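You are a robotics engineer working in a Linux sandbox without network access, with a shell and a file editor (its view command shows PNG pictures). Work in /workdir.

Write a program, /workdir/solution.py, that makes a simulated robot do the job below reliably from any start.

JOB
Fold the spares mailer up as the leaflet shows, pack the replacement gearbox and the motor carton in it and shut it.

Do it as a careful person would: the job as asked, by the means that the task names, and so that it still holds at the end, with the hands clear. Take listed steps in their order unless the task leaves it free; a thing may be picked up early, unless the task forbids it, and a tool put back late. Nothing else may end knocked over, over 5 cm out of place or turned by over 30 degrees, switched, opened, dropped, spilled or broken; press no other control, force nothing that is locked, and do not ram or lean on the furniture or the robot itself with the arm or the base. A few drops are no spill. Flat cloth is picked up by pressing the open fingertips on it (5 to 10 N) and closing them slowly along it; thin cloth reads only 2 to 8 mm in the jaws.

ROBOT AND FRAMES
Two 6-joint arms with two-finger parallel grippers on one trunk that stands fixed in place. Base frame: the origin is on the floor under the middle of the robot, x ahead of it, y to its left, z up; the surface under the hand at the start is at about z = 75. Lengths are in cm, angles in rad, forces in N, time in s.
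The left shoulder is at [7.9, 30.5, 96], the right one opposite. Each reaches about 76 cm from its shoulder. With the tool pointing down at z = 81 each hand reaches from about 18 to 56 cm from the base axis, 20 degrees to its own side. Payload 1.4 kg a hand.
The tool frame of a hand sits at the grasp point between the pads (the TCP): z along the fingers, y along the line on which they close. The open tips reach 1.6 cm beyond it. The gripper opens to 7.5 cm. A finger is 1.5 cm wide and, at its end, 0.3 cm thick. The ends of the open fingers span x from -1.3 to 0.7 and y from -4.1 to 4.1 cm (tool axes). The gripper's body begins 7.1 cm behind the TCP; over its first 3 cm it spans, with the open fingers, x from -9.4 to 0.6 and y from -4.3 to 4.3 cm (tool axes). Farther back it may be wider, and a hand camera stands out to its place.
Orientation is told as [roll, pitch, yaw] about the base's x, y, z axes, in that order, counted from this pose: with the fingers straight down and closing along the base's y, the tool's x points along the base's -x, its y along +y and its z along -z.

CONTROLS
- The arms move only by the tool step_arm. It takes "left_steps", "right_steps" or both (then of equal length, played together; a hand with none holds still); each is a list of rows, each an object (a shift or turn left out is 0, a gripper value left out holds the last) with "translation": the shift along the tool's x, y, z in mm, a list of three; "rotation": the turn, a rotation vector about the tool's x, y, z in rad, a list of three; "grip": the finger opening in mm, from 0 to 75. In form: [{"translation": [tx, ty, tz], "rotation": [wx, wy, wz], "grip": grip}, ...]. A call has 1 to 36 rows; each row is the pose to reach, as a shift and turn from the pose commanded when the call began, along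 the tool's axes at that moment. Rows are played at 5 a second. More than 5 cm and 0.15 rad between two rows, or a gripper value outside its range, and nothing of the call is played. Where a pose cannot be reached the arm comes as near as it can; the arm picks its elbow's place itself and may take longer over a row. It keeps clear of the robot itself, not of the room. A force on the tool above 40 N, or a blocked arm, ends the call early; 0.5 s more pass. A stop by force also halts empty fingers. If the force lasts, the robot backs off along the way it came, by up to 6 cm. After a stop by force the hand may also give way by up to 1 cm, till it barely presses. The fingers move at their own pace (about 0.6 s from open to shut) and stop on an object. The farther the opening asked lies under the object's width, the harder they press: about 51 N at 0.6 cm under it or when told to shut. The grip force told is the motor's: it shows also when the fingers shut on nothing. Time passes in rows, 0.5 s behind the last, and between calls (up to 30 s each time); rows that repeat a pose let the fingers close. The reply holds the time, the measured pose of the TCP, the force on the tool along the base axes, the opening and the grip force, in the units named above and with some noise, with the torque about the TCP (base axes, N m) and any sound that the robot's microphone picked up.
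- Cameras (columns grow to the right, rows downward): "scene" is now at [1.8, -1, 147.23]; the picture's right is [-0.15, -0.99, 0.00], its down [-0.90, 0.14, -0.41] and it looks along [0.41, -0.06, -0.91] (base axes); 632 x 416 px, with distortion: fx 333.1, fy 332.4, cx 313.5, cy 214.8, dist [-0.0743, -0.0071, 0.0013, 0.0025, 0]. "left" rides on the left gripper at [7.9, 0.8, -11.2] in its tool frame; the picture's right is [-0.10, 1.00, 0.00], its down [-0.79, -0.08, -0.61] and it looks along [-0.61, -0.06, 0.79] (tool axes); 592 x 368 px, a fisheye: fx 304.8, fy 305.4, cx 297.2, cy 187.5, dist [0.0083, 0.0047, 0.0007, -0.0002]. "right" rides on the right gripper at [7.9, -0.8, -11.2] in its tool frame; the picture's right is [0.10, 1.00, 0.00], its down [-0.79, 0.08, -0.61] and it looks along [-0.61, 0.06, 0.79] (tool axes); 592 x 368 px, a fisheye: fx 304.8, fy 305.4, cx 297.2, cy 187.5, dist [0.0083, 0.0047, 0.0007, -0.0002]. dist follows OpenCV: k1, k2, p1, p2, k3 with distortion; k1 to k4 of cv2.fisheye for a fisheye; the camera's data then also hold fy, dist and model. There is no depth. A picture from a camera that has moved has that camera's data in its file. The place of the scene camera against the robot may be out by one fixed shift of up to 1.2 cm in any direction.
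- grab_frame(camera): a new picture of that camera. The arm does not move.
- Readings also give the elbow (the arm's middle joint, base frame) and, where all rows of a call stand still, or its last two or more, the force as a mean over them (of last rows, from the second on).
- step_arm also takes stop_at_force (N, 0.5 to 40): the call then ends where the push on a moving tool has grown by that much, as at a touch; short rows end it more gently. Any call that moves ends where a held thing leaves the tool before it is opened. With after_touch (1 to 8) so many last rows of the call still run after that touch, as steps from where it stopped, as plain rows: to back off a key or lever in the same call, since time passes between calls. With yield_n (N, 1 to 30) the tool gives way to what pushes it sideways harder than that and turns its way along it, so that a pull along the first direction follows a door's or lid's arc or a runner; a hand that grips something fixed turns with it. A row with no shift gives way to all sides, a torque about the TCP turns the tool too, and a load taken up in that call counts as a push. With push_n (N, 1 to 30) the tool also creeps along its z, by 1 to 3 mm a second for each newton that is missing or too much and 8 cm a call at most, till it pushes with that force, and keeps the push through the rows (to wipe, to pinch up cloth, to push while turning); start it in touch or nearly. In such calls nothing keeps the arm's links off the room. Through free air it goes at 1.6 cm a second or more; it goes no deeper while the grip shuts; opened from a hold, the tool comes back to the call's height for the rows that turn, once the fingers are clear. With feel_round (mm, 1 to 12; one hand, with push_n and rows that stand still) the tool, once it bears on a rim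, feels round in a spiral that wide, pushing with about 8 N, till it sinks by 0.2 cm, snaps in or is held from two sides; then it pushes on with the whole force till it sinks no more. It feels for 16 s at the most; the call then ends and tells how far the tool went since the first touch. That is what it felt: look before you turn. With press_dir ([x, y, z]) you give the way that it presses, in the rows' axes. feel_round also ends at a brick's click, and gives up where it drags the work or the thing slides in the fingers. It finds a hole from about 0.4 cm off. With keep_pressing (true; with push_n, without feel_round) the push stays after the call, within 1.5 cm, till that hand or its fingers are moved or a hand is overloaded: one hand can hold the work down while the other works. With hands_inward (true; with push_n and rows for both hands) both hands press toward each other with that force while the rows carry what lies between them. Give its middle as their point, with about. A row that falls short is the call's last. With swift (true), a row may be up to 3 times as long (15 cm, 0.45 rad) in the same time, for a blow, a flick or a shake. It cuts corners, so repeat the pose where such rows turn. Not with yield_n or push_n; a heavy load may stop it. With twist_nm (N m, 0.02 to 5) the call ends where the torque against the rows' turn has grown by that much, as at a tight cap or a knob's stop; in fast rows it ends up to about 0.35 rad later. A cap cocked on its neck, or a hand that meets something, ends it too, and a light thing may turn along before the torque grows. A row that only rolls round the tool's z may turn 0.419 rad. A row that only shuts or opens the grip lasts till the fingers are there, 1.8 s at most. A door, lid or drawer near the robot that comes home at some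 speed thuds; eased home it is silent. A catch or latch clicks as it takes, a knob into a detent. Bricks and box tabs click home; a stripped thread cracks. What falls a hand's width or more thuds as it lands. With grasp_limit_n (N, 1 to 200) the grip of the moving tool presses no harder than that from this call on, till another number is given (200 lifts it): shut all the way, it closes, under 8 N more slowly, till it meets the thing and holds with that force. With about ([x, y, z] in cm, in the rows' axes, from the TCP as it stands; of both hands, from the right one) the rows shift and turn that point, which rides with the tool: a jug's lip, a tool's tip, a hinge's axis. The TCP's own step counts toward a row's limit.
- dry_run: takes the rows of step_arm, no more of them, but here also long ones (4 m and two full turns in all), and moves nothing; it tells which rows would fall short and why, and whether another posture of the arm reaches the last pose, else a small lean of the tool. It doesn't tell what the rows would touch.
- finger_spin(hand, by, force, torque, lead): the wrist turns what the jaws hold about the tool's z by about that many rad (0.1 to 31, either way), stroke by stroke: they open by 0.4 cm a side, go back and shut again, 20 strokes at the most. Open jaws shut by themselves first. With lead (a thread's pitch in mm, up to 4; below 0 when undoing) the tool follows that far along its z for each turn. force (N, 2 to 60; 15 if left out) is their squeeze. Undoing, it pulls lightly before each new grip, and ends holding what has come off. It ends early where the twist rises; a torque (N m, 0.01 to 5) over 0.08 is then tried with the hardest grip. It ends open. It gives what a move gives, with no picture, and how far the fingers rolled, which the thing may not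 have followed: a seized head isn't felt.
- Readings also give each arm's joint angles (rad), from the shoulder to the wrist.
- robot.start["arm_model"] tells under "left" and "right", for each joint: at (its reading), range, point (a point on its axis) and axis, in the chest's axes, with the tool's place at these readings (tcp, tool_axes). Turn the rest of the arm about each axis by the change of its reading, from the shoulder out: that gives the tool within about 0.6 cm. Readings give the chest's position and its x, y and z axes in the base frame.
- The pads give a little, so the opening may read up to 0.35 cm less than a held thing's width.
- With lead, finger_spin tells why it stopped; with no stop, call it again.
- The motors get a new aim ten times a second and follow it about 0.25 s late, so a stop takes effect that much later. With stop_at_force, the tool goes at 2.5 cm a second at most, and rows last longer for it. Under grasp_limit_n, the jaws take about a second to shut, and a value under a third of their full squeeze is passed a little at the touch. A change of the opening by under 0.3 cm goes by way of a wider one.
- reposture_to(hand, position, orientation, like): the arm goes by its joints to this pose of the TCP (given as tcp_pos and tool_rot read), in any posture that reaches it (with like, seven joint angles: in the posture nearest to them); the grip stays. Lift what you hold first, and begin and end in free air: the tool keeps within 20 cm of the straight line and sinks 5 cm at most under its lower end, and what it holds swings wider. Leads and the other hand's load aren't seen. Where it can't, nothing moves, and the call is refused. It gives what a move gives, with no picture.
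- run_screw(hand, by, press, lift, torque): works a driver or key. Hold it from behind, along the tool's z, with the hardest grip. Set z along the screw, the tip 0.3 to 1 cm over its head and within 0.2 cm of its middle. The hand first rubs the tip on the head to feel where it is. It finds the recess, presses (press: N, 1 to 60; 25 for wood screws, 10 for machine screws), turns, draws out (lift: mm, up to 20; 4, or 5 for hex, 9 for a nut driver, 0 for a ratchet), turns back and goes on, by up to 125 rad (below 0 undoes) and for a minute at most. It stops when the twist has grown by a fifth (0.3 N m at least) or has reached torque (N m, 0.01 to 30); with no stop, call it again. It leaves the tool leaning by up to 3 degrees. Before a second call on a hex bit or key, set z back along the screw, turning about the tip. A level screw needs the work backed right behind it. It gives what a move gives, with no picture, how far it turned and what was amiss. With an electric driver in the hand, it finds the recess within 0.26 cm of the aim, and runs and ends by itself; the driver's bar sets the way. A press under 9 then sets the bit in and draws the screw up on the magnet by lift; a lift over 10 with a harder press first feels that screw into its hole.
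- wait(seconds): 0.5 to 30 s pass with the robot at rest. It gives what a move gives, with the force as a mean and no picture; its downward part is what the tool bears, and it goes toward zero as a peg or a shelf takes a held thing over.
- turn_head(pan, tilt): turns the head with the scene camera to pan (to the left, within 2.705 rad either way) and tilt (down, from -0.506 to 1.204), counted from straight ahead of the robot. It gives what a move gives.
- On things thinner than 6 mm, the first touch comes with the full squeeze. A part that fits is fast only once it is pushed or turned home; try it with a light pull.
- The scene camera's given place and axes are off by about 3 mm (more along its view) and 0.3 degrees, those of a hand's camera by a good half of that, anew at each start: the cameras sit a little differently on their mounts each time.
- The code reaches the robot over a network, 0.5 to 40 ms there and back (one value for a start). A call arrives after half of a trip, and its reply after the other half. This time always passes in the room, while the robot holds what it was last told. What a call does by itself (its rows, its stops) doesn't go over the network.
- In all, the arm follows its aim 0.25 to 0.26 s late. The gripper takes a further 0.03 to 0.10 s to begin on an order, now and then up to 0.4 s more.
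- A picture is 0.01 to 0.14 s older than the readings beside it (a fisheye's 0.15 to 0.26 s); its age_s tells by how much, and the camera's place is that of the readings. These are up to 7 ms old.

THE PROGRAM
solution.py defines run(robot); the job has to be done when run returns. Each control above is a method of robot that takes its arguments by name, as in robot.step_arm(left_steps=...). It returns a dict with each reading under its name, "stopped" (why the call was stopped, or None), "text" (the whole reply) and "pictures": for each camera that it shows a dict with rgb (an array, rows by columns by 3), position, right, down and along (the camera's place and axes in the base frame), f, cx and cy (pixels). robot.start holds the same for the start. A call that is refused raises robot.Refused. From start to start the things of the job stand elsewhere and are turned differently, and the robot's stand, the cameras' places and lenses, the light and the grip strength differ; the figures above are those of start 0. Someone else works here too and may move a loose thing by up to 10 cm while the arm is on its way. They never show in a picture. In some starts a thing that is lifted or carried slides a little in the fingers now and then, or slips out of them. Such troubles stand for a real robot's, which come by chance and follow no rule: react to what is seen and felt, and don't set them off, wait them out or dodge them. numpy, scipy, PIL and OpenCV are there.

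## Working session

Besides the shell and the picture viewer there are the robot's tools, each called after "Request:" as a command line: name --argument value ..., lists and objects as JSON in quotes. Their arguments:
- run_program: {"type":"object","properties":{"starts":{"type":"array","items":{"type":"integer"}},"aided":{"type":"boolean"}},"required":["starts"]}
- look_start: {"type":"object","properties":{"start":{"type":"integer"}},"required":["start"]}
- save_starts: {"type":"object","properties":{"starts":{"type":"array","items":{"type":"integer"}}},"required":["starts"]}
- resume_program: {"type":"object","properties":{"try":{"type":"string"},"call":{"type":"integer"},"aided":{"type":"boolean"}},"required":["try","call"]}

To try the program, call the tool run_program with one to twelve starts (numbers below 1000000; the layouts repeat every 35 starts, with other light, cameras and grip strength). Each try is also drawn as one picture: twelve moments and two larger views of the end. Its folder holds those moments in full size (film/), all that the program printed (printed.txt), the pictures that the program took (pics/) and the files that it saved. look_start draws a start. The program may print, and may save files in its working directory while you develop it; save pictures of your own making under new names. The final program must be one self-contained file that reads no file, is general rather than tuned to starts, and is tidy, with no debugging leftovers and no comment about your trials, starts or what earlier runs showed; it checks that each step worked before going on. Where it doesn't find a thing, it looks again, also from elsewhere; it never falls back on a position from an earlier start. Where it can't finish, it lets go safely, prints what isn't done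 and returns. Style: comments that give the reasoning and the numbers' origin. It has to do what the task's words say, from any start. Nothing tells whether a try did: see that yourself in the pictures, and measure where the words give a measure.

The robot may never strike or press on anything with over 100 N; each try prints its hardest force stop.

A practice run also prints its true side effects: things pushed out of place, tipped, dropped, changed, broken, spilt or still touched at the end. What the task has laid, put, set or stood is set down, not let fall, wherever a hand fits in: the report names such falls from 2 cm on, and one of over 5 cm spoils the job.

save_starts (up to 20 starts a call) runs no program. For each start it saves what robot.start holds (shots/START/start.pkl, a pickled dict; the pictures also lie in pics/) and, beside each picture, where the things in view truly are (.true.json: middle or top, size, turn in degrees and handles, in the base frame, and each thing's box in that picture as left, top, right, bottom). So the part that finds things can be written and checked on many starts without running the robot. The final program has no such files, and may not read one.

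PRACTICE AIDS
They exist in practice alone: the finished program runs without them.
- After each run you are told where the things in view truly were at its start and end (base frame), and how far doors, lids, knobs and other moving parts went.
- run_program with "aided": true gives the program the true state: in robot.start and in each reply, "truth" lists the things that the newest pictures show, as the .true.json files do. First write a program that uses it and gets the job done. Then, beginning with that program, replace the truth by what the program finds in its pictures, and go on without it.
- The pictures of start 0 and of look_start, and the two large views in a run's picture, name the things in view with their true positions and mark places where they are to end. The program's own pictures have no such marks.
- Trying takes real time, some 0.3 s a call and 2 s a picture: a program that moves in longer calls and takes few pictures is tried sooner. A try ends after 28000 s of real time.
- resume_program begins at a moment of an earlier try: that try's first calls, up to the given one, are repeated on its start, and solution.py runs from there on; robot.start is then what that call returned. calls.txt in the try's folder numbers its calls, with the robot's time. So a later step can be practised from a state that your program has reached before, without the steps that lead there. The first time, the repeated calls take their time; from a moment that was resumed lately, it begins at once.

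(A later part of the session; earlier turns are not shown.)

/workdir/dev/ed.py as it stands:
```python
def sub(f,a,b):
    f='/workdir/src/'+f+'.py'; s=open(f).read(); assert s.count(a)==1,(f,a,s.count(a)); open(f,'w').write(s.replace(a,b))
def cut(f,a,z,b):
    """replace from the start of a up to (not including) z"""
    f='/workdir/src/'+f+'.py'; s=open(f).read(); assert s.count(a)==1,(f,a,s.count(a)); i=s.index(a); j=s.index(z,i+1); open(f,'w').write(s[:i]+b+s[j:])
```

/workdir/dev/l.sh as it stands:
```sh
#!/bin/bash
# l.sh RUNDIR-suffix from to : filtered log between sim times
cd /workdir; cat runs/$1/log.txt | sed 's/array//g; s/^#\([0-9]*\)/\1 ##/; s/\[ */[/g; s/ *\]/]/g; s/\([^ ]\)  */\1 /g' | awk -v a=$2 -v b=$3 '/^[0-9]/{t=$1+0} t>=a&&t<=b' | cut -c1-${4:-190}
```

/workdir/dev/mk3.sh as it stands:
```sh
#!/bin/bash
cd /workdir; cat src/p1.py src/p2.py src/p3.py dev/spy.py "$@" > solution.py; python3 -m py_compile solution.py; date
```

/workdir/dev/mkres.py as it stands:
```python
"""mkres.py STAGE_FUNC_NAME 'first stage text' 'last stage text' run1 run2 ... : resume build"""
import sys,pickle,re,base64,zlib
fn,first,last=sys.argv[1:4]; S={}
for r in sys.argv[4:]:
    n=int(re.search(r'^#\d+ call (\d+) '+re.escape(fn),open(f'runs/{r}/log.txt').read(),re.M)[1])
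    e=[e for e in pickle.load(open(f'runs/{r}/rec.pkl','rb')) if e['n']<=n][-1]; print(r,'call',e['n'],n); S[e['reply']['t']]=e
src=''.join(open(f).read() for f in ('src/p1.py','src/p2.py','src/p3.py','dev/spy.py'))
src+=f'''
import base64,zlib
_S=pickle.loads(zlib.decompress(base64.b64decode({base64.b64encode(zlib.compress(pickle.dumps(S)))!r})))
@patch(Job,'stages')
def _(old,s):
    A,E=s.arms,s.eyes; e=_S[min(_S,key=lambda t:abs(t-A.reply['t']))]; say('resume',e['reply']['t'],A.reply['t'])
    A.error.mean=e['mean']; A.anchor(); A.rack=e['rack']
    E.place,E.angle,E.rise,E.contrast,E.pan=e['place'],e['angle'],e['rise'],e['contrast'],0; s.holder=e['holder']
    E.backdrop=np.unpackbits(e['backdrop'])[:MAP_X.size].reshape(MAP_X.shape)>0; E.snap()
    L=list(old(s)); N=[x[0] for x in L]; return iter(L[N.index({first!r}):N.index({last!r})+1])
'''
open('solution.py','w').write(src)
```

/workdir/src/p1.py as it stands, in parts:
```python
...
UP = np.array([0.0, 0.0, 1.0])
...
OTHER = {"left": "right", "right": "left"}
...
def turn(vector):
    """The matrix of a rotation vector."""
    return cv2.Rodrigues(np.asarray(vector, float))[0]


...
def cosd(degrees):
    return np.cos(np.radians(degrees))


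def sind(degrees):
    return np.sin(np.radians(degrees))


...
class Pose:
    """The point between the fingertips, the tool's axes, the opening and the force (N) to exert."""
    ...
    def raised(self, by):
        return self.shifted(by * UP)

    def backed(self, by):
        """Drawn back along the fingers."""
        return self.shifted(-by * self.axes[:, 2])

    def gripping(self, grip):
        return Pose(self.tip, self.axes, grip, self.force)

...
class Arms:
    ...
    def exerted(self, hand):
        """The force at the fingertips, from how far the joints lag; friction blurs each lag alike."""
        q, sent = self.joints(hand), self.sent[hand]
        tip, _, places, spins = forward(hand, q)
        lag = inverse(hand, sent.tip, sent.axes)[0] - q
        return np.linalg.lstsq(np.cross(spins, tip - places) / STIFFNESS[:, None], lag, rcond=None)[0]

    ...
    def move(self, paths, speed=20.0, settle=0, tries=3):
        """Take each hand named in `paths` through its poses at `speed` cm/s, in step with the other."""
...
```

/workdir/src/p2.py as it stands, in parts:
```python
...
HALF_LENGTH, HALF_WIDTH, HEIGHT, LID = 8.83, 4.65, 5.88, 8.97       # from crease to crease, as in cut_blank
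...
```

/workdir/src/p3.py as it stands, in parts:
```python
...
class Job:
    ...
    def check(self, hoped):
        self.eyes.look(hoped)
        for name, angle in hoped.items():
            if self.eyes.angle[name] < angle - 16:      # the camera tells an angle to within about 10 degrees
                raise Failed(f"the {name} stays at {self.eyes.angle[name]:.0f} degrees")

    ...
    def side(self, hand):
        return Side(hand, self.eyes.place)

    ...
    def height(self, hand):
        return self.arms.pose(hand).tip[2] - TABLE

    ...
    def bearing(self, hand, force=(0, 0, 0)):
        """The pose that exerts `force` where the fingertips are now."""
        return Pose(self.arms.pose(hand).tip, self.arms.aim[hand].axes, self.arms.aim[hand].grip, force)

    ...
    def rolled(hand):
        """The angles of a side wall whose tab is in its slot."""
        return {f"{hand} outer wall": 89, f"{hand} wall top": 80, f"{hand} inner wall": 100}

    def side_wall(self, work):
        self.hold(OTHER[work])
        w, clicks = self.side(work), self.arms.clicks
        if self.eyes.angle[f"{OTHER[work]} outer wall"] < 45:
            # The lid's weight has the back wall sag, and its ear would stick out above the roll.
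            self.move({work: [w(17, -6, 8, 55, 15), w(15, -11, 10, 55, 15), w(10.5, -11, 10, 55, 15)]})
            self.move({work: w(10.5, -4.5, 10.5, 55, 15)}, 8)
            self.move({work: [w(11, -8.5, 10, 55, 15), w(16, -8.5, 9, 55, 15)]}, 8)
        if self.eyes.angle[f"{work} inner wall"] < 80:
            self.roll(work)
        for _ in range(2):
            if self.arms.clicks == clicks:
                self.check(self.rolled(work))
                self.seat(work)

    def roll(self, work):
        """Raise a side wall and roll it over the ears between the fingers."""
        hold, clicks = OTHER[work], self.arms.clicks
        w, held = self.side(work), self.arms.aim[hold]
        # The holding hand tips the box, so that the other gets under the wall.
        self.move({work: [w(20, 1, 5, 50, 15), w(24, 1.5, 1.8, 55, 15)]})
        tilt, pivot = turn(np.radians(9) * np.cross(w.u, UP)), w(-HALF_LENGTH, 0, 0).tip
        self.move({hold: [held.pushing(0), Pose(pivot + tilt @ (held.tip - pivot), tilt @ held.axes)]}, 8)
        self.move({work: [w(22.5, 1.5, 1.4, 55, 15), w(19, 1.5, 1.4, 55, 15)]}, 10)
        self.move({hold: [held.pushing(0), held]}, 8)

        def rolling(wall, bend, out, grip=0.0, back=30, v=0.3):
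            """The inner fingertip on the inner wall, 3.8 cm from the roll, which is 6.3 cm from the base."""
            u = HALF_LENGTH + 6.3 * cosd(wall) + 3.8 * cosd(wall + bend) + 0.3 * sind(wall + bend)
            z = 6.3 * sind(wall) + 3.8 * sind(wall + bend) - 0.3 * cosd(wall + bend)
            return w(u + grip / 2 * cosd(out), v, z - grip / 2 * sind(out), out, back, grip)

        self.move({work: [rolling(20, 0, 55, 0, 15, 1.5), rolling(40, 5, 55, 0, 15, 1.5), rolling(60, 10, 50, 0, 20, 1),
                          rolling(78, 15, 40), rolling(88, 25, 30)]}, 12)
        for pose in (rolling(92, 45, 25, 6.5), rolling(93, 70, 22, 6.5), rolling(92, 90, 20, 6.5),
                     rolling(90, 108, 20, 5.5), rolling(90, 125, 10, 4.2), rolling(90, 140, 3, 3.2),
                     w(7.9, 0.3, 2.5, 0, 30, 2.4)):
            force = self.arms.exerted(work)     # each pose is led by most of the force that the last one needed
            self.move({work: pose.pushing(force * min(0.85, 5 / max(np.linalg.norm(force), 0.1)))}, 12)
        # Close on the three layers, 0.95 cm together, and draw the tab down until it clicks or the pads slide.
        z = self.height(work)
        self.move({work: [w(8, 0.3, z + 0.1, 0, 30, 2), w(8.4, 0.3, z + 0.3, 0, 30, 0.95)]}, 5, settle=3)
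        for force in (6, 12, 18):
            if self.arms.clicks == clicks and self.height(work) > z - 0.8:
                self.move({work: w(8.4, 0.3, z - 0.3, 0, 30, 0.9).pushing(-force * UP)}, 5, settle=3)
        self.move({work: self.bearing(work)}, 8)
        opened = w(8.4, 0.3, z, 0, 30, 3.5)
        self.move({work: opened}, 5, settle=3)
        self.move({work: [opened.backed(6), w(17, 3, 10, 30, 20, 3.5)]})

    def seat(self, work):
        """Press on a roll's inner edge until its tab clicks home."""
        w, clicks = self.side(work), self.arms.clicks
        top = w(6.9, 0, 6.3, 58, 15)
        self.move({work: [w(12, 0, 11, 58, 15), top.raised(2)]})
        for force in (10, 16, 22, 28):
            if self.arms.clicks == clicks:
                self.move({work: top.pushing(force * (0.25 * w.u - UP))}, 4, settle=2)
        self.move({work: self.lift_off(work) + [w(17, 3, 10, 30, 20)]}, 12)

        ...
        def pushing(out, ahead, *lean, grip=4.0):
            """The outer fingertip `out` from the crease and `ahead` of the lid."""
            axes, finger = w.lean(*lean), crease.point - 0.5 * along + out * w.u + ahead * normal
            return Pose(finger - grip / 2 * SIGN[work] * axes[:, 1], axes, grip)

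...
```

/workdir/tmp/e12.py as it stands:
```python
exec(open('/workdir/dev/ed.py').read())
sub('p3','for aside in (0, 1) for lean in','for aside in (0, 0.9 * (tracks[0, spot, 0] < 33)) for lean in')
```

```bash
cd /workdir; cat > tmp/rolls.py <<'E'
import re,glob,sys,collections
rows=[]
for d in sorted(sum((glob.glob(f'runs/{p}_start*') for p in sys.argv[1:]),[])):
    try: L=open(d+'/log.txt').read().replace('array','').split('\n')
    except: continue
    st={}; cur=None
    for l in L:
        if '|' in l or l.startswith('#'):
            st.update({k:int(v) for k,v in re.findall(r'(\w+)=(-?\d+)',l)})
        m=re.match(r'(\d+) roll\+(\d+): ([LR])\[([^\]]*)\]F\[([^\]]*)\]w([\d.]+)',l)
        if cur is not None and l.startswith('   !'): cur.append('CLICK' if 'click' in l else 'left' if 'left the tool' in l else '!')
        if m:
            n=int(m[2]); s=m[3].lower(); p=[float(x) for x in m[4].split()]; a=lambda:f"{st.get(s+'o')}/{st.get(s+'t')}/{st.get(s+'i')}"
            if n==5: cur=[d[5:].replace('start',''),m[3]]
            if cur is None: continue
            if n==23: pre=f"u{p[0]} z{p[2]} "+a()
            if n==26: cur.insert(2,pre); cur.append(f"[u{p[0]} z{p[2]} w{m[6]} {a()}]")
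            if n==29: cur.append(f"(z{p[2]} w{m[6]} {a()})")
            if n==33: cur.append('=> '+a()); rows.append(cur); cur=None
for r in rows: print(*r)
E
python3 tmp/rolls.py 056 057 059 060 064 > tmp/rolls.txt; wc -l tmp/rolls.txt; grep -c CLICK tmp/rolls.txt; echo; grep -v CLICK tmp/rolls.txt | cut -c1-170; echo; grep CLICK tmp/rolls.txt | grep "(" | cut -c1-170;  echo; grep CLICK tmp/rolls.txt | grep -v "(" | tail -12 | cut -c1-170
```

```text
115 tmp/rolls.txt
80

056_35 R u7.8 z2.4 90/90/70 left [u8.3 z2.6 w0.97 90/71/109] (z1.6 w0.93 90/75/105) => 90/75/105
056_37 R u7.8 z2.4 90/80/82 left [u8.5 z2.5 w0.93 90/70/110] (z2.3 w0.93 90/73/107) (z1.9 w0.93 90/77/104) (z0.8 w0.93 90/79/101) => 90/79/101
056_39 L u7.8 z2.5 90/82/80 left [u8.4 z2.6 w0.95 90/70/110] (z1.9 w0.95 90/75/105) (z0.6 w0.92 90/75/105) => 90/75/105
056_48 L u7.9 z2.3 90/83/82 [u8.4 z2.4 w0.92 90/70/110] (z1.9 w0.92 90/74/107) (z0.8 w0.94 90/76/104) => 90/76/104
056_49 R u8.0 z2.5 90/81/81 [u8.5 z2.6 w0.88 90/68/112] (z2.0 w0.92 90/68/112) (z1.8 w0.94 90/76/104) (z0.7 w0.92 90/79/101) => 90/79/101
056_50 L u7.9 z2.6 88/87/79 left [u8.1 z2.8 w0.95 88/71/109] (z2.5 w0.95 88/76/104) (z1.2 w0.95 88/80/100) => 88/80/100
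056_51 L u8.0 z2.5 90/82/85 [u8.3 z2.5 w0.95 90/72/108] (z1.0 w0.89 90/75/105) => 90/75/105
056_55 R u7.8 z2.8 88/94/67 left [u8.3 z2.8 w0.99 88/73/106] (z1.5 w1.26 88/78/101) => 88/78/101
056_57 L u7.8 z2.6 90/82/79 [u8.5 z2.7 w0.92 90/69/111] (z2.5 w0.92 90/71/109) (z2.3 w0.92 90/74/106) (z1.1 w0.92 90/77/103) => 90/77/103
056_59 L u7.8 z2.5 90/85/76 left [u8.5 z2.6 w0.95 90/73/107] (z1.1 w0.93 90/76/104) => 90/76/104
059_72 R u7.7 z2.7 90/95/66 left [u8.2 z2.9 w0.96 90/73/106] (z1.8 w0.94 90/79/101) => 90/79/101
059_75 L u7.9 z2.5 90/93/69 left [u8.4 z2.7 w0.96 90/75/106] (z1.4 w0.93 90/79/101) => 90/79/101
059_76 L u7.9 z2.4 90/91/72 left [u8.5 z2.5 w0.96 90/72/108] (z1.1 w0.91 90/76/104) => 90/76/104
059_77 L u7.9 z2.7 88/93/66 left [u8.4 z2.9 w0.96 88/75/105] (z1.3 w0.96 88/79/101) => 88/79/101
059_86 L u8.0 z2.8 88/89/73 [u8.4 z3.0 w0.96 88/72/107] (z1.5 w0.90 90/77/103) => 90/77/103
059_86 R u8.1 z2.5 90/87/78 left [u8.4 z2.7 w0.96 90/73/107] (z1.2 w0.93 90/79/102) => 90/79/102
060_84 L u7.9 z2.4 1/None/None [u8.4 z2.4 w0.99 1/None/None] (z1.2 w0.99 1/None/None) => 1/None/None
060_87 L u7.9 z2.5 89/89/76 left [u8.3 z2.6 w0.94 89/71/109] (z1.6 w0.92 89/78/102) => 89/78/102
060_90 L u7.9 z2.6 90/82/83 [u8.2 z2.7 w0.99 90/70/109] (z2.4 w0.95 90/75/106) (z1.3 w0.95 90/78/102) => 90/78/102
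060_95 R u7.9 z2.7 88/92/72 left [u8.2 z2.8 w0.96 90/73/107] (z1.5 w1.00 90/78/103) => 90/78/100
064_200 R u7.9 z2.5 90/94/65 left [u8.5 z2.6 w0.97 90/76/104] (z1.7 w0.92 90/78/104) (z1.6 w0.92 90/80/100) => 90/80/100
064_201 R u7.9 z2.5 90/94/68 left left [u8.2 z2.7 w1.24 90/70/108] (z1.7 w0.88 90/70/112) => 51/51/64
064_201 R u9.5 z4.0 12/92/49 [u9.6 z4.7 w0.92 5/71/71] (z4.5 w0.96 5/71/71) (z4.3 w0.96 5/71/71) (z3.4 w1.16 0/44/103) left => 15/52/64
064_201 R u7.8 z2.5 11/76/95 [u8.2 z2.7 w1.00 11/76/95] (z1.6 w1.00 9/79/101) => 13/52/64
064_201 R u8.1 z2.6 12/76/94 [u8.3 z2.7 w0.92 12/76/94] (z1.7 w0.92 6/76/100) => 14/52/64
064_201 R u8.0 z2.5 12/76/94 [u8.2 z2.7 w0.96 12/76/94] (z1.5 w0.96 12/79/101) => 8/75/94
064_204 L u7.8 z2.5 90/95/66 left [u8.4 z2.8 w0.87 90/70/110] (z1.6 w0.87 90/70/110) => 90/76/105
064_205 R u8.0 z2.5 90/89/74 left [u8.5 z2.7 w0.90 90/69/111] (z1.5 w0.93 90/69/111) => 51/49/64
064_205 R u9.4 z4.1 14/92/49 [u8.7 z5.1 w0.93 14/69/72] (z3.6 w0.93 8/69/87) (z2.7 w0.96 2/72/94) => 18/53/64
064_205 R u7.9 z2.5 11/75/95 [u8.1 z2.7 w0.90 14/75/95] (z1.5 w0.90 14/80/101) => 14/80/101
064_205 R u8.2 z2.5 16/77/96 [u8.3 z2.5 w1.02 16/77/96] (z1.5 w1.02 16/81/100) => 14/81/100
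064_205 R u7.8 z2.6 12/74/95 [u8.1 z2.7 w0.93 15/74/95] (z1.5 w0.93 3/74/100) => 15/53/64
064_206 L u7.8 z2.7 87/90/72 left [u8.5 z2.8 w0.95 90/76/105] (z1.4 w1.29 90/79/100) => 90/79/100
064_206 R u8.1 z2.3 90/89/75 left [u8.5 z2.3 w0.99 90/73/107] (z1.4 w0.92 90/77/103) => 90/77/103
064_210 R u7.8 z2.7 89/96/64 left [u8.4 z2.9 w0.94 89/72/108] (z1.1 w1.01 89/78/102) => 89/78/102

056_35 L u7.9 z2.6 88/91/70 left [u8.6 z2.6 w0.93 88/75/105] CLICK (z1.4 w0.93 88/81/100) => 88/81/100
056_37 L u7.8 z2.7 88/92/65 left [u8.5 z2.8 w0.93 88/71/110] (z2.6 w0.93 88/75/105) CLICK (z2.2 w0.93 88/80/100) => 88/80/100
056_39 R u8.0 z2.7 90/96/62 left [u8.7 z2.9 w0.92 90/70/110] CLICK (z2.6 w0.95 90/80/100) => 90/80/100
056_48 R u7.9 z2.8 90/90/70 left [u8.6 z2.9 w0.91 90/70/110] left (z2.8 w0.92 90/70/110) CLICK (z2.6 w0.92 90/81/100) => 90/81/100
056_49 L u8.0 z2.7 89/94/68 left [u8.5 z2.9 w0.92 89/70/110] (z2.7 w0.92 89/74/106) CLICK (z2.5 w0.94 89/80/100) => 89/80/100
056_50 R u8.0 z3.0 88/95/66 left [u8.6 z2.8 w0.94 90/72/108] (z2.7 w0.94 90/80/101) CLICK (z1.9 w0.94 90/83/98) => 90/83/98
056_51 R u7.8 z2.4 90/91/70 left [u8.3 z2.5 w0.97 90/73/107] (z1.6 w0.92 90/76/105) CLICK (z1.3 w0.92 90/80/100) => 90/80/100
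056_52 R u8.0 z3.1 88/95/62 left [u8.6 z3.3 w0.89 90/69/111] (z3.0 w0.93 90/78/102) CLICK (z2.4 w0.93 90/83/98) => 90/83/98
056_52 L u8.0 z2.7 90/84/77 left [u8.5 z2.8 w0.91 90/69/111] (z2.7 w0.91 90/74/106) (z2.3 w0.93 90/79/101) CLICK (z1.3 w0.93 90/79/101) => 90/79/101
056_54 L u8.0 z2.8 87/91/69 left [u8.6 z2.8 w0.95 90/73/107] (z2.5 w0.95 90/79/101) CLICK (z1.2 w0.95 90/83/98) => 90/83/98
056_54 R u7.8 z2.4 90/84/79 left [u8.3 z2.5 w0.92 90/69/111] (z2.2 w0.92 90/76/104) (z1.8 w0.92 90/78/102) CLICK (z0.7 w0.92 90/78/102) => 90/78/102
056_55 L u7.7 z2.6 88/92/70 left [u8.4 z2.7 w0.94 88/74/106] CLICK (z1.3 w0.98 88/82/99) => 88/82/99
056_57 R u7.7 z2.6 88/93/65 left [u8.4 z2.8 w0.88 88/70/110] CLICK (z2.5 w0.95 88/80/100) => 88/80/100
056_59 R u7.7 z2.8 90/96/62 left [u8.4 z3.1 w0.93 90/70/110] (z2.8 w0.93 90/73/107) CLICK (z2.5 w0.95 90/80/100) => 90/80/100
057_60 L u7.9 z2.8 88/90/68 left [u8.5 z3.0 w0.92 88/70/110] (z2.7 w0.94 88/76/104) CLICK (z2.5 w0.94 88/80/100) => 88/80/100
057_60 R u7.9 z2.6 90/91/72 left [u8.3 z2.7 w0.95 90/74/105] (z1.6 w0.97 90/79/101) CLICK => 90/79/101
057_61 R u7.8 z2.5 90/93/67 left [u8.4 z2.6 w0.94 90/71/109] (z2.3 w0.94 90/78/102) CLICK (z1.4 w0.94 90/82/98) => 90/82/98
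057_61 L u7.8 z2.6 90/92/68 left [u8.3 z2.7 w0.94 90/72/108] CLICK (z2.4 w0.94 90/80/100) => 90/80/100
057_62 L u7.9 z2.5 88/92/70 left [u8.5 z2.7 w0.94 88/71/109] CLICK (z2.4 w0.94 88/80/100) => 88/80/100
057_62 R u7.7 z2.7 90/91/70 left left [u8.2 z2.9 w0.94 90/70/110] (z2.6 w0.94 90/76/104) CLICK (z1.3 w0.94 90/81/99) => 90/81/99
057_63 R u7.8 z2.7 88/90/68 left [u8.3 z2.9 w0.92 88/70/110] (z2.6 w0.93 88/75/106) CLICK (z2.2 w0.94 88/81/100) => 88/81/100
057_63 L u7.6 z2.4 90/90/72 left [u8.3 z2.4 w0.94 90/73/107] CLICK (z2.0 w0.94 90/80/100) => 90/80/100
057_64 L u7.8 z2.9 90/95/64 left [u8.4 z3.1 w0.92 90/71/109] (z2.8 w0.94 90/79/101) CLICK (z2.3 w0.94 90/82/99) => 90/82/99
057_64 R u7.9 z2.6 90/96/63 left [u8.4 z2.8 w0.92 90/70/110] (z2.6 w0.92 90/73/107) CLICK (z2.5 w0.92 90/81/99) => 90/81/99
057_65 R u7.9 z2.4 90/93/67 left [u8.4 z2.6 w0.91 90/70/110] (z2.4 w0.94 90/75/106) CLICK (z1.7 w0.94 90/81/99) => 90/81/99
057_65 L u7.8 z2.6 89/93/67 left [u8.4 z2.7 w0.91 89/70/110] (z2.5 w0.91 89/72/108) CLICK (z2.1 w0.94 89/81/100) => 89/81/100
057_66 L u8.0 z2.6 88/91/70 left [u8.6 z2.5 w0.91 90/70/110] (z2.3 w0.93 90/73/107) CLICK (z2.1 w0.93 90/80/100) => 90/80/100
057_66 R u7.8 z2.7 90/91/72 left [u8.1 z2.9 w0.91 90/70/110] (z2.8 w0.91 90/72/108) CLICK (z2.3 w0.93 90/81/100) => 90/81/100
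057_69 L u7.9 z2.9 88/94/65 left [u8.5 z3.1 w0.93 90/71/109] (z2.8 w0.93 90/78/103) CLICK (z2.2 w0.93 90/82/99) => 90/82/99
057_69 R u7.9 z2.7 88/95/66 left [u8.5 z2.9 w0.93 90/72/108] (z2.6 w0.93 90/78/102) CLICK (z1.6 w0.93 90/83/97) => 90/83/97
059_70 L u7.7 z2.7 90/94/65 left [u8.4 z2.8 w0.94 90/70/110] (z2.6 w0.94 90/75/105) CLICK (z2.0 w0.94 90/82/99) => 90/82/99
059_70 R u7.8 z2.9 90/96/64 left [u8.4 z3.1 w0.94 90/73/107] CLICK (z1.4 w0.90 90/80/100) => 90/80/100
059_71 L u8.0 z2.6 90/93/67 left [u8.6 z2.8 w0.94 90/72/108] CLICK (z2.3 w0.94 90/81/100) => 90/81/100
059_71 R u7.9 z2.6 88/95/68 left [u8.3 z2.8 w0.94 90/72/109] CLICK (z2.3 w0.94 90/80/100) => 90/80/100
059_72 L u7.8 z2.7 89/95/63 left [u8.5 z2.9 w0.94 89/76/105] CLICK (z2.6 w0.94 89/80/100) => 89/80/100
059_74 L u8.1 z2.5 90/95/66 left [u8.6 z2.7 w0.94 90/70/110] (z2.4 w0.94 90/73/107) CLICK (z2.2 w0.94 90/80/100) left => 90/80/100
059_74 R u7.9 z3.0 88/91/68 left [u8.4 z3.2 w0.94 90/72/108] CLICK (z2.9 w0.94 90/80/100) => 90/80/100
059_75 R u7.8 z2.7 90/91/68 left [u8.3 z2.8 w0.93 90/73/108] CLICK (z2.6 w0.96 90/80/100) => 90/80/100
059_76 R u7.9 z2.7 89/92/72 left [u8.1 z2.9 w1.30 89/70/106] (z2.0 w0.91 89/70/110) CLICK (z1.8 w0.94 89/80/100) => 89/80/100
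059_77 R u7.6 z2.8 90/92/68 left [u8.2 z3.0 w0.90 90/69/111] left CLICK (z1.5 w0.99 90/82/98) => 90/82/98
059_79 R u7.8 z2.5 90/94/66 [u8.4 z2.7 w1.01 90/70/109] CLICK (z1.9 w0.96 90/82/99) => 90/82/99
059_79 L u7.8 z2.4 88/94/67 left [u8.3 z2.5 w0.96 88/78/103] CLICK (z1.2 w1.01 88/80/100) => 88/80/100
059_81 L u7.9 z2.6 88/94/64 left [u8.6 z2.8 w0.88 90/68/112] left (z2.6 w0.92 90/74/106) CLICK (z2.3 w0.92 90/80/100) => 90/80/100
059_81 R u7.9 z2.7 88/96/65 left [u8.5 z2.8 w0.96 88/74/106] CLICK (z1.5 w0.96 88/82/98) => 88/82/98
059_82 R u7.6 z2.7 90/92/68 left [u8.2 z2.8 w0.93 90/71/109] (z2.6 w0.93 90/77/104) CLICK (z1.9 w0.93 90/81/99) => 90/81/99
059_82 L u7.8 z2.6 90/94/68 left [u8.2 z2.9 w0.96 90/72/108] CLICK (z1.4 w2.40 90/80/99) => 90/80/99
059_85 L u7.9 z2.5 88/94/66 left [u8.4 z2.7 w0.87 88/70/110] (z2.5 w0.93 88/76/104) CLICK (z1.9 w0.93 88/81/100) => 88/81/100
059_85 R u8.1 z2.9 88/90/71 left [u8.8 z2.8 w0.91 88/69/111] (z2.7 w0.93 90/75/105) CLICK (z2.5 w0.93 90/80/100) left => 90/80/100
060_83 L u7.8 z2.7 88/93/65 left [u8.3 z3.0 w0.88 88/69/111] left (z2.0 w0.94 88/77/103) CLICK (z1.3 w0.94 88/81/100) => 88/81/100
060_83 R u7.9 z2.5 88/94/68 left [u8.5 z2.5 w0.98 88/76/104] CLICK (z1.1 w0.96 88/83/98) => 88/83/98
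060_84 R u7.8 z2.5 88/94/67 left [u8.4 z2.7 w0.91 90/69/111] (z2.6 w0.91 90/69/111) CLICK (z2.4 w0.93 90/80/100) => 90/80/100
060_84 L u7.9 z2.7 90/95/66 left [u8.4 z2.9 w0.91 90/70/110] (z2.7 w0.91 90/70/110) CLICK (z2.5 w0.93 90/80/100) => 90/80/100
060_87 R u7.8 z2.5 90/89/72 left [u8.3 z2.6 w0.99 90/72/107] (z2.3 w0.94 90/77/103) CLICK (z1.1 w0.94 90/82/99) => 90/82/99
060_88 R u7.7 z2.5 87/92/72 left [u8.2 z2.6 w0.92 90/71/110] (z2.4 w0.94 90/76/104) CLICK (z2.0 w0.94 90/80/100) => 90/80/100
060_88 L u8.0 z2.4 88/92/70 left [u8.4 z2.6 w0.94 88/72/108] CLICK (z2.2 w0.94 88/80/100) => 88/80/100
060_89 R u7.9 z2.6 90/94/68 left [u8.3 z2.7 w1.17 90/69/107] left CLICK (z2.3 w0.94 90/80/100) => 90/80/100
060_89 L u7.9 z2.5 90/94/67 left [u8.5 z2.5 w0.94 90/72/108] CLICK (z2.0 w0.94 90/81/99) => 90/81/99
060_90 R u8.0 z2.5 89/87/78 left [u8.3 z2.6 w0.99 89/70/110] (z2.1 w0.91 89/70/110) (z1.8 w0.91 89/78/102) CLICK (z0.6 w0.91 89/81/100) => 89/81/100
060_91 L u7.8 z2.8 88/94/64 left [u8.4 z3.0 w0.94 90/72/108] (z1.5 w0.99 90/80/101) CLICK => 90/80/98
060_91 R u7.8 z2.8 88/94/64 left [u8.4 z2.9 w0.94 88/78/102] CLICK (z1.8 w0.92 88/80/100) => 88/80/100
060_92 R u7.8 z3.3 88/98/58 left [u8.4 z3.4 w0.94 88/73/106] left CLICK (z2.2 w0.94 88/81/100) => 88/81/100
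060_94 L u8.0 z2.5 88/93/68 left [u8.5 z2.7 w0.94 90/71/109] CLICK (z2.0 w0.95 90/81/99) => 90/81/99
060_94 R u7.8 z2.8 90/93/67 left [u8.4 z2.9 w0.92 90/70/110] (z2.7 w0.92 90/74/106) CLICK (z2.4 w0.94 90/80/100) => 90/80/100
060_95 L u7.9 z2.7 90/88/68 left [u8.6 z2.9 w0.92 90/70/110] (z2.6 w0.94 90/78/102) CLICK (z1.4 w0.96 90/81/99) => 90/81/99
064_200 L u7.9 z2.5 90/94/66 left [u8.5 z2.6 w0.92 90/72/108] CLICK (z2.3 w0.95 90/80/100) => 90/80/100
064_202 L u7.9 z2.5 90/94/65 left [u8.5 z2.6 w0.97 90/77/103] CLICK (z1.2 w0.97 90/83/97) => 90/83/97
064_202 R u7.8 z2.9 88/95/63 left [u8.3 z3.2 w0.94 90/70/110] (z3.0 w0.94 90/70/110) CLICK (z2.7 w0.94 90/80/100) => 90/80/100
064_203 R u7.9 z2.7 88/94/68 left [u8.3 z2.9 w0.92 90/71/109] (z2.7 w0.94 90/78/102) CLICK (z2.0 w0.94 90/82/98) => 90/82/98
064_203 L u7.9 z2.5 88/95/69 left [u8.6 z2.6 w0.92 88/71/109] (z2.4 w0.94 88/78/103) CLICK (z1.8 w0.94 88/82/99) => 88/82/99
064_204 R u7.8 z2.7 90/94/66 left [u8.4 z2.9 w1.29 90/70/106] (z2.0 w0.91 90/70/110) CLICK (z1.8 w0.91 90/80/100) => 90/80/100
064_207 L u8.0 z2.6 88/92/70 left [u8.5 z2.7 w0.92 88/69/111] (z2.5 w0.92 88/74/106) CLICK (z2.1 w0.96 88/80/101) => 88/80/101
064_207 R u8.1 z2.4 88/93/70 left [u8.7 z2.5 w0.96 90/77/103] CLICK (z2.1 w0.96 90/80/100) => 90/80/100
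064_208 R u7.7 z2.6 90/93/68 left [u8.3 z2.7 w0.93 90/70/110] (z2.5 w0.93 90/75/105) CLICK (z2.2 w0.93 90/80/100) => 90/80/100
064_208 L u7.8 z2.6 87/94/68 left [u8.2 z2.8 w0.93 90/70/110] (z2.6 w0.93 90/79/102) CLICK (z2.0 w0.93 90/81/100) => 90/81/100
064_209 L u8.0 z2.5 90/93/70 left [u8.6 z2.6 w0.92 90/70/110] (z2.5 w0.92 90/70/110) CLICK (z2.2 w0.92 90/80/100) => 90/80/100
064_209 R u7.7 z2.9 88/94/65 left [u8.4 z3.1 w0.92 88/69/111] (z2.9 w0.92 88/72/108) CLICK (z2.7 w0.94 88/80/100) => 88/80/100
064_210 L u7.9 z3.0 90/94/66 left [u8.4 z3.2 w0.94 90/70/110] (z2.9 w0.94 90/77/103) CLICK (z2.7 w0.94 90/80/100) => 90/80/100
064_211 L u8.0 z2.5 88/94/67 left [u8.4 z2.7 w0.93 88/70/110] (z2.4 w0.93 88/74/106) CLICK (z2.1 w0.93 88/80/100) => 88/80/100
064_211 R u8.0 z2.6 88/95/67 left [u8.3 z2.7 w0.93 88/72/108] left CLICK (z1.8 w0.93 88/81/100) => 88/81/100

060_92 L u7.9 z2.8 88/98/60 left CLICK [u8.7 z2.9 w0.94 90/80/100] => 90/80/100
```

```bash
cd /workdir; python3 - <<'E'
exec(open('dev/ed.py').read())
cut('p3','        if self.eyes.angle[f"{work} inner wall"] < 80:','    def seat(self, work):','''        if self.eyes.angle[f"{work} inner wall"] < 80:
            self.roll(work)
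            self.draw_tab(work, clicks)
        for _ in range(2):
            if self.arms.clicks == clicks:
                self.check(self.rolled(work))
                self.seat(work)

    def get_under_wall(self, work):
        """The holding hand tips the box, so that the other gets a fingertip under the flat side wall."""
        hold = OTHER[work]
        w, held = self.side(work), self.arms.aim[hold]
        self.move({work: [w(20, 1, 5, 50, 15), w(24, 1.5, 1.8, 55, 15)]})
        tilt, pivot = turn(np.radians(9) * np.cross(w.u, UP)), w(-HALF_LENGTH, 0, 0).tip
        self.move({hold: [held.pushing(0), Pose(pivot + tilt @ (held.tip - pivot), tilt @ held.axes)]}, 8)
        self.move({work: [w(22.5, 1.5, 1.4, 55, 15), w(19, 1.5, 1.4, 55, 15)]}, 10)
        self.move({hold: [held.pushing(0), held]}, 8)

    def roll(self, work):
        """Raise a side wall and roll it over the ears between the fingers."""
        w = self.side(work)

        def rolling(wall, bend, out, grip=0.0, back=30, v=0.3):
            """The inner fingertip on the inner wall, 3.8 cm from the roll, which is 6.3 cm from the base."""
            u = HALF_LENGTH + 6.3 * cosd(wall) + 3.8 * cosd(wall + bend) + 0.3 * sind(wall + bend)
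            z = 6.3 * sind(wall) + 3.8 * sind(wall + bend) - 0.3 * cosd(wall + bend)
            return w(u + grip / 2 * cosd(out), v, z - grip / 2 * sind(out), out, back, grip)

        if self.eyes.angle[f"{work} outer wall"] > 30 and self.eyes.angle[f"{work} inner wall"] > 35:
            # It was rolled and has sprung half open: the outer finger pushes it upright again.
            self.move({work: [w(17, 1, 10, 30, 30, 6.5), w(13, 0.3, 8, 30, 30, 6.5), w(12, 0.3, 5.6, 30, 30, 6.5)]})
            poses = [w(9.5, 0.3, 5.4, 32, 30, 6.5), w(7.5, 0.3, 5.2, 25, 30, 6), w(6.3, 0.3, 4.7, 14, 30, 5.5)]
        else:
            self.get_under_wall(work)
            self.move({work: [rolling(20, 0, 55, 0, 15, 1.5), rolling(40, 5, 55, 0, 15, 1.5),
                              rolling(60, 10, 50, 0, 20, 1), rolling(78, 15, 40), rolling(88, 25, 30)]}, 12)
            poses = [rolling(92, 45, 25, 6.5), rolling(93, 70, 22, 6.5), rolling(92, 90, 20, 6.5),
                     rolling(90, 108, 20, 5.5)]
        for pose in poses + [rolling(90, 125, 10, 4.2), rolling(90, 140, 3, 3.2), w(7.9, 0.3, 2.5, 0, 30, 2.4)]:
            force = self.arms.exerted(work)     # each pose is led by most of the force that the last one needed
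            self.move({work: pose.pushing(force * min(0.85, 5 / max(np.linalg.norm(force), 0.1)))}, 12)

    def draw_tab(self, work, clicks):
        """Close on the roll's three layers, 0.95 cm together, and draw its tab down until there are more `clicks`.

        The pad on the outer wall has to slide, so the grip is light, and firmer only if both pads slide.
        """
        w, z = self.side(work), self.height(work)
        for grip in (0.93, 0.87, 0.81):
            closed = w(8.4, 0.3, z + 0.3, 0, 30, grip)
            self.move({work: [w(8, 0.3, z + 0.1, 0, 30, 2), closed]}, 5, settle=3)
            for pose in [closed] + [closed.raised(-0.6).pushing(-force * UP) for force in (6, 12, 18)]:
                if self.arms.clicks == clicks and self.height(work) > z - 0.8:
                    self.move({work: pose}, 5, settle=3)
            slid = self.height(work) < z - 0.8
            self.move({work: self.bearing(work)}, 8)
            if self.arms.clicks > clicks or not slid:
                break
            self.move({work: self.arms.aim[work].gripping(1.6)}, settle=2)
        opened = w(8.4, 0.3, z, 0, 30, 3.5)
        self.move({work: opened}, 5, settle=3)
        self.move({work: [opened.backed(6), w(17, 3, 10, 30, 20, 3.5)]})

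''')
E
python3 dev/mkres.py "side_wall" "roll the right wall" "roll the left wall" 064_start201 >/dev/null; sed -i "s/^    e=\[e for e in pickle/    n+=int(__import__('os').environ.get('PLUS',0))\n    e=[e for e in pickle/" dev/mkres.py; PLUS=32 python3 dev/mkres.py "side_wall" "roll the right wall" "roll the left wall" 064_start201; for d in runs/064_start*; do grep -m1 "fold_tuck+22" $d/log.txt | sed 's/array//g; s/\[ */[/g; s/ *\]/]/g; s/  */ /g' | sed 's/R\[.*|/|/' | cut -c1-110 | tr '\n' ' '; grep "^#.* lower_lid\|^#.* shut" $d/log.txt | grep -o "lw=[0-9]*\|rw=[0-9]*\| T=[0-9]*\|LID=[-0-9]*" | tr '\n' ' '; echo; done
```

```text
064_start201 call 207 207
549 fold_tuck+22: L[3.9 -7.3 14.8]F[-1 -5 -1]w0.22 | M[41.9, 0.1, 75.1] -92.0 t0 LID=-11 T=96 rt=89 LID=-2  T=52 lw=99 rw=89 LID=30  T=57 lw=99 rw=89 

521 fold_tuck+22: L[4. -7.2 14.8]F[-2 -7 -2]w0.20 | LID=-11 T=97 LID=-2  T=52 lw=99 rw=95 LID=29  T=57 lw=99 rw=95 
547 fold_tuck+22: L[3.8 -7.1 14.8]F[-2 -8 -2]w0.21 | LID=-12 T=99 LID=-2  T=54 lw=96 rw=94 LID=30  T=58 lw=96 rw=94 
538 fold_tuck+22: L[3.9 -7.3 14.6]F[-1 -5 -1]w0.19 | LID=-12 T=97 lt=87 li=92 LID=-2  T=50 lw=92 rw=95 LID=32  T=57 lw=92 rw=95 

536 fold_tuck+22: L[3.9 -7.2 14.8]F[-3 -9 -3]w0.20 | M[42.4, 2.9, 75.1] -94.0 t0 LID=-12 T=98 LID=-2  T=54 lw=98 rw=100 LID=33  T=58 lw=98 rw=100 
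532 fold_tuck+22: L[3.9 -7.4 14.8]F[-2 -6 -2]w0.20 | LID=-11 T=99 LID=-2  T=53 lw=95 rw=98 LID=40  T=58 lw=95 rw=98 
547 fold_tuck+22: L[3.8 -7.5 14.8]F[-2 -8 -2]w0.20 | M[41.4, 0.5, 75.1] -95.0 t0 LID=-12 T=99 LID=-2  T=55 lw=93 rw=92 LID=37  T=58 lw=93 rw=92 
514 fold_tuck+22: L[3.9 -7.4 14.8]F[-1 -4 -1]w0.20 | LID=-8 T=96 LID=-2  T=50 lw=96 rw=96 LID=31  T=56 lw=96 rw=96 
528 fold_tuck+22: L[3.8 -7.2 14.9]F[-1 -4 -1]w0.20 | M[42.5, -0.5, 75.1] -95.0 t0 LID=-11 T=97 rt=87 ri=92 LID=-2  T=50 lw=99 rw=94 LID=31  T=57 lw=98 rw=94 
520 fold_tuck+22: L[4.1 -7.5 14.8]F[-2 -5 -1]w0.20 | LID=-8 T=95 LID=-3  T=49 lw=98 rw=94 LID=32  T=56 lw=98 rw=94 
```

Request:
resume_program --try "064_start201" --call 207 --aided true

```text
start 201: the program ran to its end; ended at 409 s after 59 calls; force stops 0; side effects: spares box front is still touched; picture: runs/065_start201/film.png
truly, at the start (base frame, cm): spares mailer middle [39.5, -11.5, 75.1], turned 55.0 degrees; replacement gearbox middle [32.6, 22.1, 76.0], turned 137.0 degrees; spares mailer inside top [39.2, -11.2, 75.3], turned 55.0 degrees; motor carton middle [34.7, -42.1, 76.0], turned 3.0 degrees; spares mailer tuck flap middle [21.4, 1.2, 75.1], turned to -0.0 degrees (shut 90.0, open 0.0); spares mailer right lid wing middle [32.9, 5.2, 75.1], turned to 0.0 degrees (shut 90.0, open 0.0); spares mailer lid middle [27.2, -2.8, 75.1], turned to -0.0 degrees (shut 90.0, open 0.0); spares mailer left inner wall middle [29.1, -26.5, 75.1], turned to -0.0 degrees (shut 90.0, open 0.0); spares mailer left wall top middle [30.9, -23.8, 75.1], turned to -0.0 degrees (shut 90.0, open 0.0); spares mailer left outer wall middle [32.8, -21.1, 75.1], turned to -0.0 degrees (shut 90.0, open 0.0); spares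 mailer back wall middle [33.3, -7.1, 75.1], turned to -0.0 degrees (shut 90.0, open 0.0); spares mailer left front ear middle [39.6, -24.3, 75.1], turned to -0.0 degrees (shut 90.0, open 0.0); spares mailer right back ear middle [39.5, 1.4, 75.1], turned to 0.0 degrees (shut 90.0, open 0.0); spares mailer left back ear middle [27.4, -15.8, 75.1], turned to 0.0 degrees (shut 90.0, open 0.0); spares mailer left lid wing middle [21.6, -10.9, 75.1], turned to 0.0 degrees (shut 90.0, open 0.0); spares mailer right outer wall middle [46.3, -1.8, 75.1], turned to -0.0 degrees (shut 90.0, open 0.0)
truly, at the end (base frame, cm): spares mailer middle [43.1, -0.9, 75.2], turned -90.0 degrees; replacement gearbox middle [34.4, 43.1, 76.0], turned -180.0 degrees; spares mailer inside top [43.5, -0.9, 75.3], turned -90.0 degrees; motor carton middle [34.7, -42.1, 76.0], turned 3.0 degrees; spares mailer right front ear middle [40.3, -9.4, 78.1], turned to 89.4 degrees (shut 90.0, open 0.0); spares mailer front wall middle [38.3, -0.9, 78.1], turned to 86.7 degrees (shut 90.0, open 0.0); spares mailer right inner wall middle [43.1, -9.0, 78.3], turned to 99.6 degrees (shut 90.0, open 0.0); spares mailer right wall top middle [43.1, -9.4, 81.1], turned to 79.6 degrees (shut 90.0, open 0.0); spares mailer right outer wall middle [43.1, -9.7, 78.1], turned to 89.6 degrees (shut 90.0, open 0.0); spares mailer right back ear middle [46.1, -9.4, 78.1], turned to 89.3 degrees (shut 90.0, open 0.0); spares mailer back wall middle [48.1, -0.9, 78.1], turned to 84.3 degrees (shut 90.0, open 0.0); spares mailer left wall top middle [43.1, 7.6, 81.1], turned to 82.3 degrees (shut 90.0, open 0.0); spares mailer left lid wing middle [48.6, 8.9, 85.5], turned to -0.0 degrees (shut 90.0, open 0.0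); spares mailer left front ear middle [40.3, 7.6, 78.1], turned to 89.3 degrees (shut 90.0, open 0.0); spares mailer lid middle [48.6, -0.9, 85.5], turned to 2.9 degrees (shut 90.0, open 0.0); spares mailer right lid wing middle [48.5, -10.7, 85.5], turned to 1.3 degrees (shut 90.0, open 0.0)
truly, parts that move: spares mailer tuck flap turns from 90 (shut) to 0 (open) degrees: -0 at the start, -1.7 to 6.8 on the way, -1.2 at the end; spares mailer right lid wing turns from 90 (shut) to 0 (open) degrees: 0 at the start, 0 to 4.2 on the way, 1.3 at the end; spares mailer lid turns from 90 (shut) to 0 (open) degrees: -0 at the start, -7.9 to 37.7 on the way, 2.9 at the end; spares mailer left inner wall turns from 90 (shut) to 0 (open) degrees: -0 at the start, -0 to 110.7 on the way, 96.9 at the end; spares mailer left wall top turns from 90 (shut) to 0 (open) degrees: -0 at the start, -0 to 95.1 on the way, 82.3 at the end; spares mailer left outer wall turns from 90 (shut) to 0 (open) degrees: -0 at the start, -0 to 90.5 on the way, 89.5 at the end; spares mailer back wall turns from 90 (shut) to 0 (open) degrees: -0 at the start, -0 to 142.8 on the way, 84.3 at the end; spares mailer left front ear turns from 90 (shut) to 0 (open) degrees: -0 at the start, -18.7 to 156.2 on the way, 89.3 at the end
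The mailer is folded, packed and shut.
```

```bash
cd /workdir; dev/l.sh 065_start201 340 410 170 | grep -v "hold+\|let_go\|@"
```

```text
341 side_wall+7: R[16. -8.5 9.2]F[0 0 0]w0.00 | M[42.9, -0.7, 75.2] -88.0 t0 F=87 B=85 rbe=83 rw=2
343 roll+12: R[12. 0.3 5.9]F[-1 -1 -2]w6.56 | 
344 roll+22: R[9.7 0.3 5.3]F[-2 -1 -2]w6.56 | ro=54
346 roll+22: R[7.6 0.3 5.2]F[-2 -1 -2]w6.00 | ro=66 rt=47 ri=70
347 roll+22: R[6.5 0.3 4.6]F[-2 -1 -1]w5.52 | rfe=88 rbe=88 ro=83
348 roll+22: R[7.2 0.1 4.3]F[-1 -1 -2]w4.24 | rt=56 ri=74
349 roll+22: R[7.4 0.1 3.8]F[0 -1 -3]w3.24 | ro=86 rt=62 ri=82
350 roll+22: R[7.9 0.3 2.5]F[0 0 -2]w2.40 | ro=88 rt=73 ri=90
   ! 351.8 call 19 ['stopped in row 4 (right hand): the held thing left the tool; the commanded pose is now the measured one']
357 _play+27: L[3.5 5.1 3.8]F[0 0 -12]w0.24 R[8.5 0.4 2.6]F[0 0 1]w0.92 | rt=71 ri=109
357 draw_tab+8: R[8.5 0.4 2.6]F[0 0 1]w0.92 | 
358 draw_tab+11: R[8.5 0.4 2.6]F[0 0 1]w0.92 | 
   ! 359.8 call 24 ['heard: click']
360 draw_tab+11: R[8.5 0.5 2.3]F[0 -1 -7]w0.96 | rt=80 ri=100
361 draw_tab+13: R[8.5 0.4 2.4]F[0 -1 -1]w0.96 | 
362 draw_tab+18: R[8.5 0.4 2.4]F[0 0 1]w3.52 | 
364 draw_tab+19: R[17. 2.9 10.2]F[-1 0 -1]w3.52 | 
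364 look call 28 pic 3 cost 1 at [43.7 -0.2] -88 err [0.8 0.6] -0.2 ro:88 rt:80 ri:100
364 ## call 28 side_wall('left',) M[42.9, -0.8, 75.2] -88.0 t0 F=87 B=84 LID=4 lfe=93 lbe=79 rfe=89 rbe=89 ro=90 rt=80 ri=100
377 look call 35 pic 4 cost 2 at [43.9 -0.5] -90 err [0.9 0.4] 0.1 
380 get_under_wall+4: L[24. 1.5 1.9]F[0 0 0]w0.00 | 
382 get_under_wall+6: R[4. 4.8 4.8]F[-2 0 -2]w0.24 | M[43.1, -1.0, 76.4] -90.0 t8
383 get_under_wall+7: L[19. 1.7 1.2]F[0 0 0]w0.00 | 
385 get_under_wall+8: R[3.6 5. 3.7]F[-1 0 -12]w0.24 | M[43.1, -0.9, 75.2] -90.0 t1 lo=9 lt=6 li=5
387 roll+16: L[8.4 0.4 9.8]F[-1 0 -1]w0.00 | lbe=90 lo=90
388 roll+22: L[9.2 0.3 8.1]F[-2 -1 -3]w6.48 | lt=32 li=14
389 roll+22: L[8.1 0.2 6.7]F[-2 -1 -4]w6.48 | lt=60
390 roll+22: L[7.6 0.2 5.6]F[-2 -1 -4]w6.48 | lt=79 li=11
390 roll+22: L[7.3 0.2 4.9]F[-1 -1 -4]w5.48 | lt=92
391 roll+22: L[7. 0.1 4.5]F[0 -1 -4]w4.20 | lo=88 lt=95 li=24
392 roll+22: L[7.5 -0.2 3.8]F[1 -1 -4]w3.20 | lfe=90 li=45
393 roll+22: L[8. -0. 2.7]F[1 0 -3]w2.24 | li=67
   ! 394.8 call 49 ['stopped in row 6 (left hand): the held thing left the tool; the commanded pose is now the measured one']
399 _play+27: L[8.3 0.1 2.9]F[0 1 2]w0.88 R[3.6 5. 3.7]F[-1 0 -12]w0.24 | lo=90 lt=70 li=110
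399 draw_tab+8: L[8.3 0.1 2.9]F[0 1 2]w0.88 | 
400 draw_tab+11: L[8.4 0.1 2.9]F[0 1 2]w0.96 | 
402 draw_tab+11: L[8.5 0.2 2.5]F[0 0 -6]w0.96 | lt=80 li=100
   ! 404.0 call 55 ['heard: click']
404 draw_tab+11: L[8.5 1.1 1.]F[1 2 -6]w0.96 | lt=83 li=97
405 draw_tab+13: L[8.3 0.9 1.3]F[0 -1 -1]w0.96 | 
407 draw_tab+18: L[8.5 0.5 2.3]F[0 0 2]w3.44 | 
409 draw_tab+19: L[17.2 3. 10.1]F[-1 0 -1]w3.44 | 
409 look call 59 pic 5 cost 1 at [44. -0.5] -90 err [0.9 0.4] 0.0 lo:89 lt:80 li:100(97)
409 ## end M[43.1, -0.9, 75.2] -90.0 t0 F=87 B=84 LID=3 lfe=89 lbe=89 lo=90 lt=82 li=97 rfe=89 rbe=89 ro=90 rt=80 ri=100
```

```bash
cd /workdir; mkdir -p keep/src065 && cp src/*.py keep/src065/; awk 'length>120' src/*.py; dev/mk3.sh
```

```text
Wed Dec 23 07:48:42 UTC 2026
```

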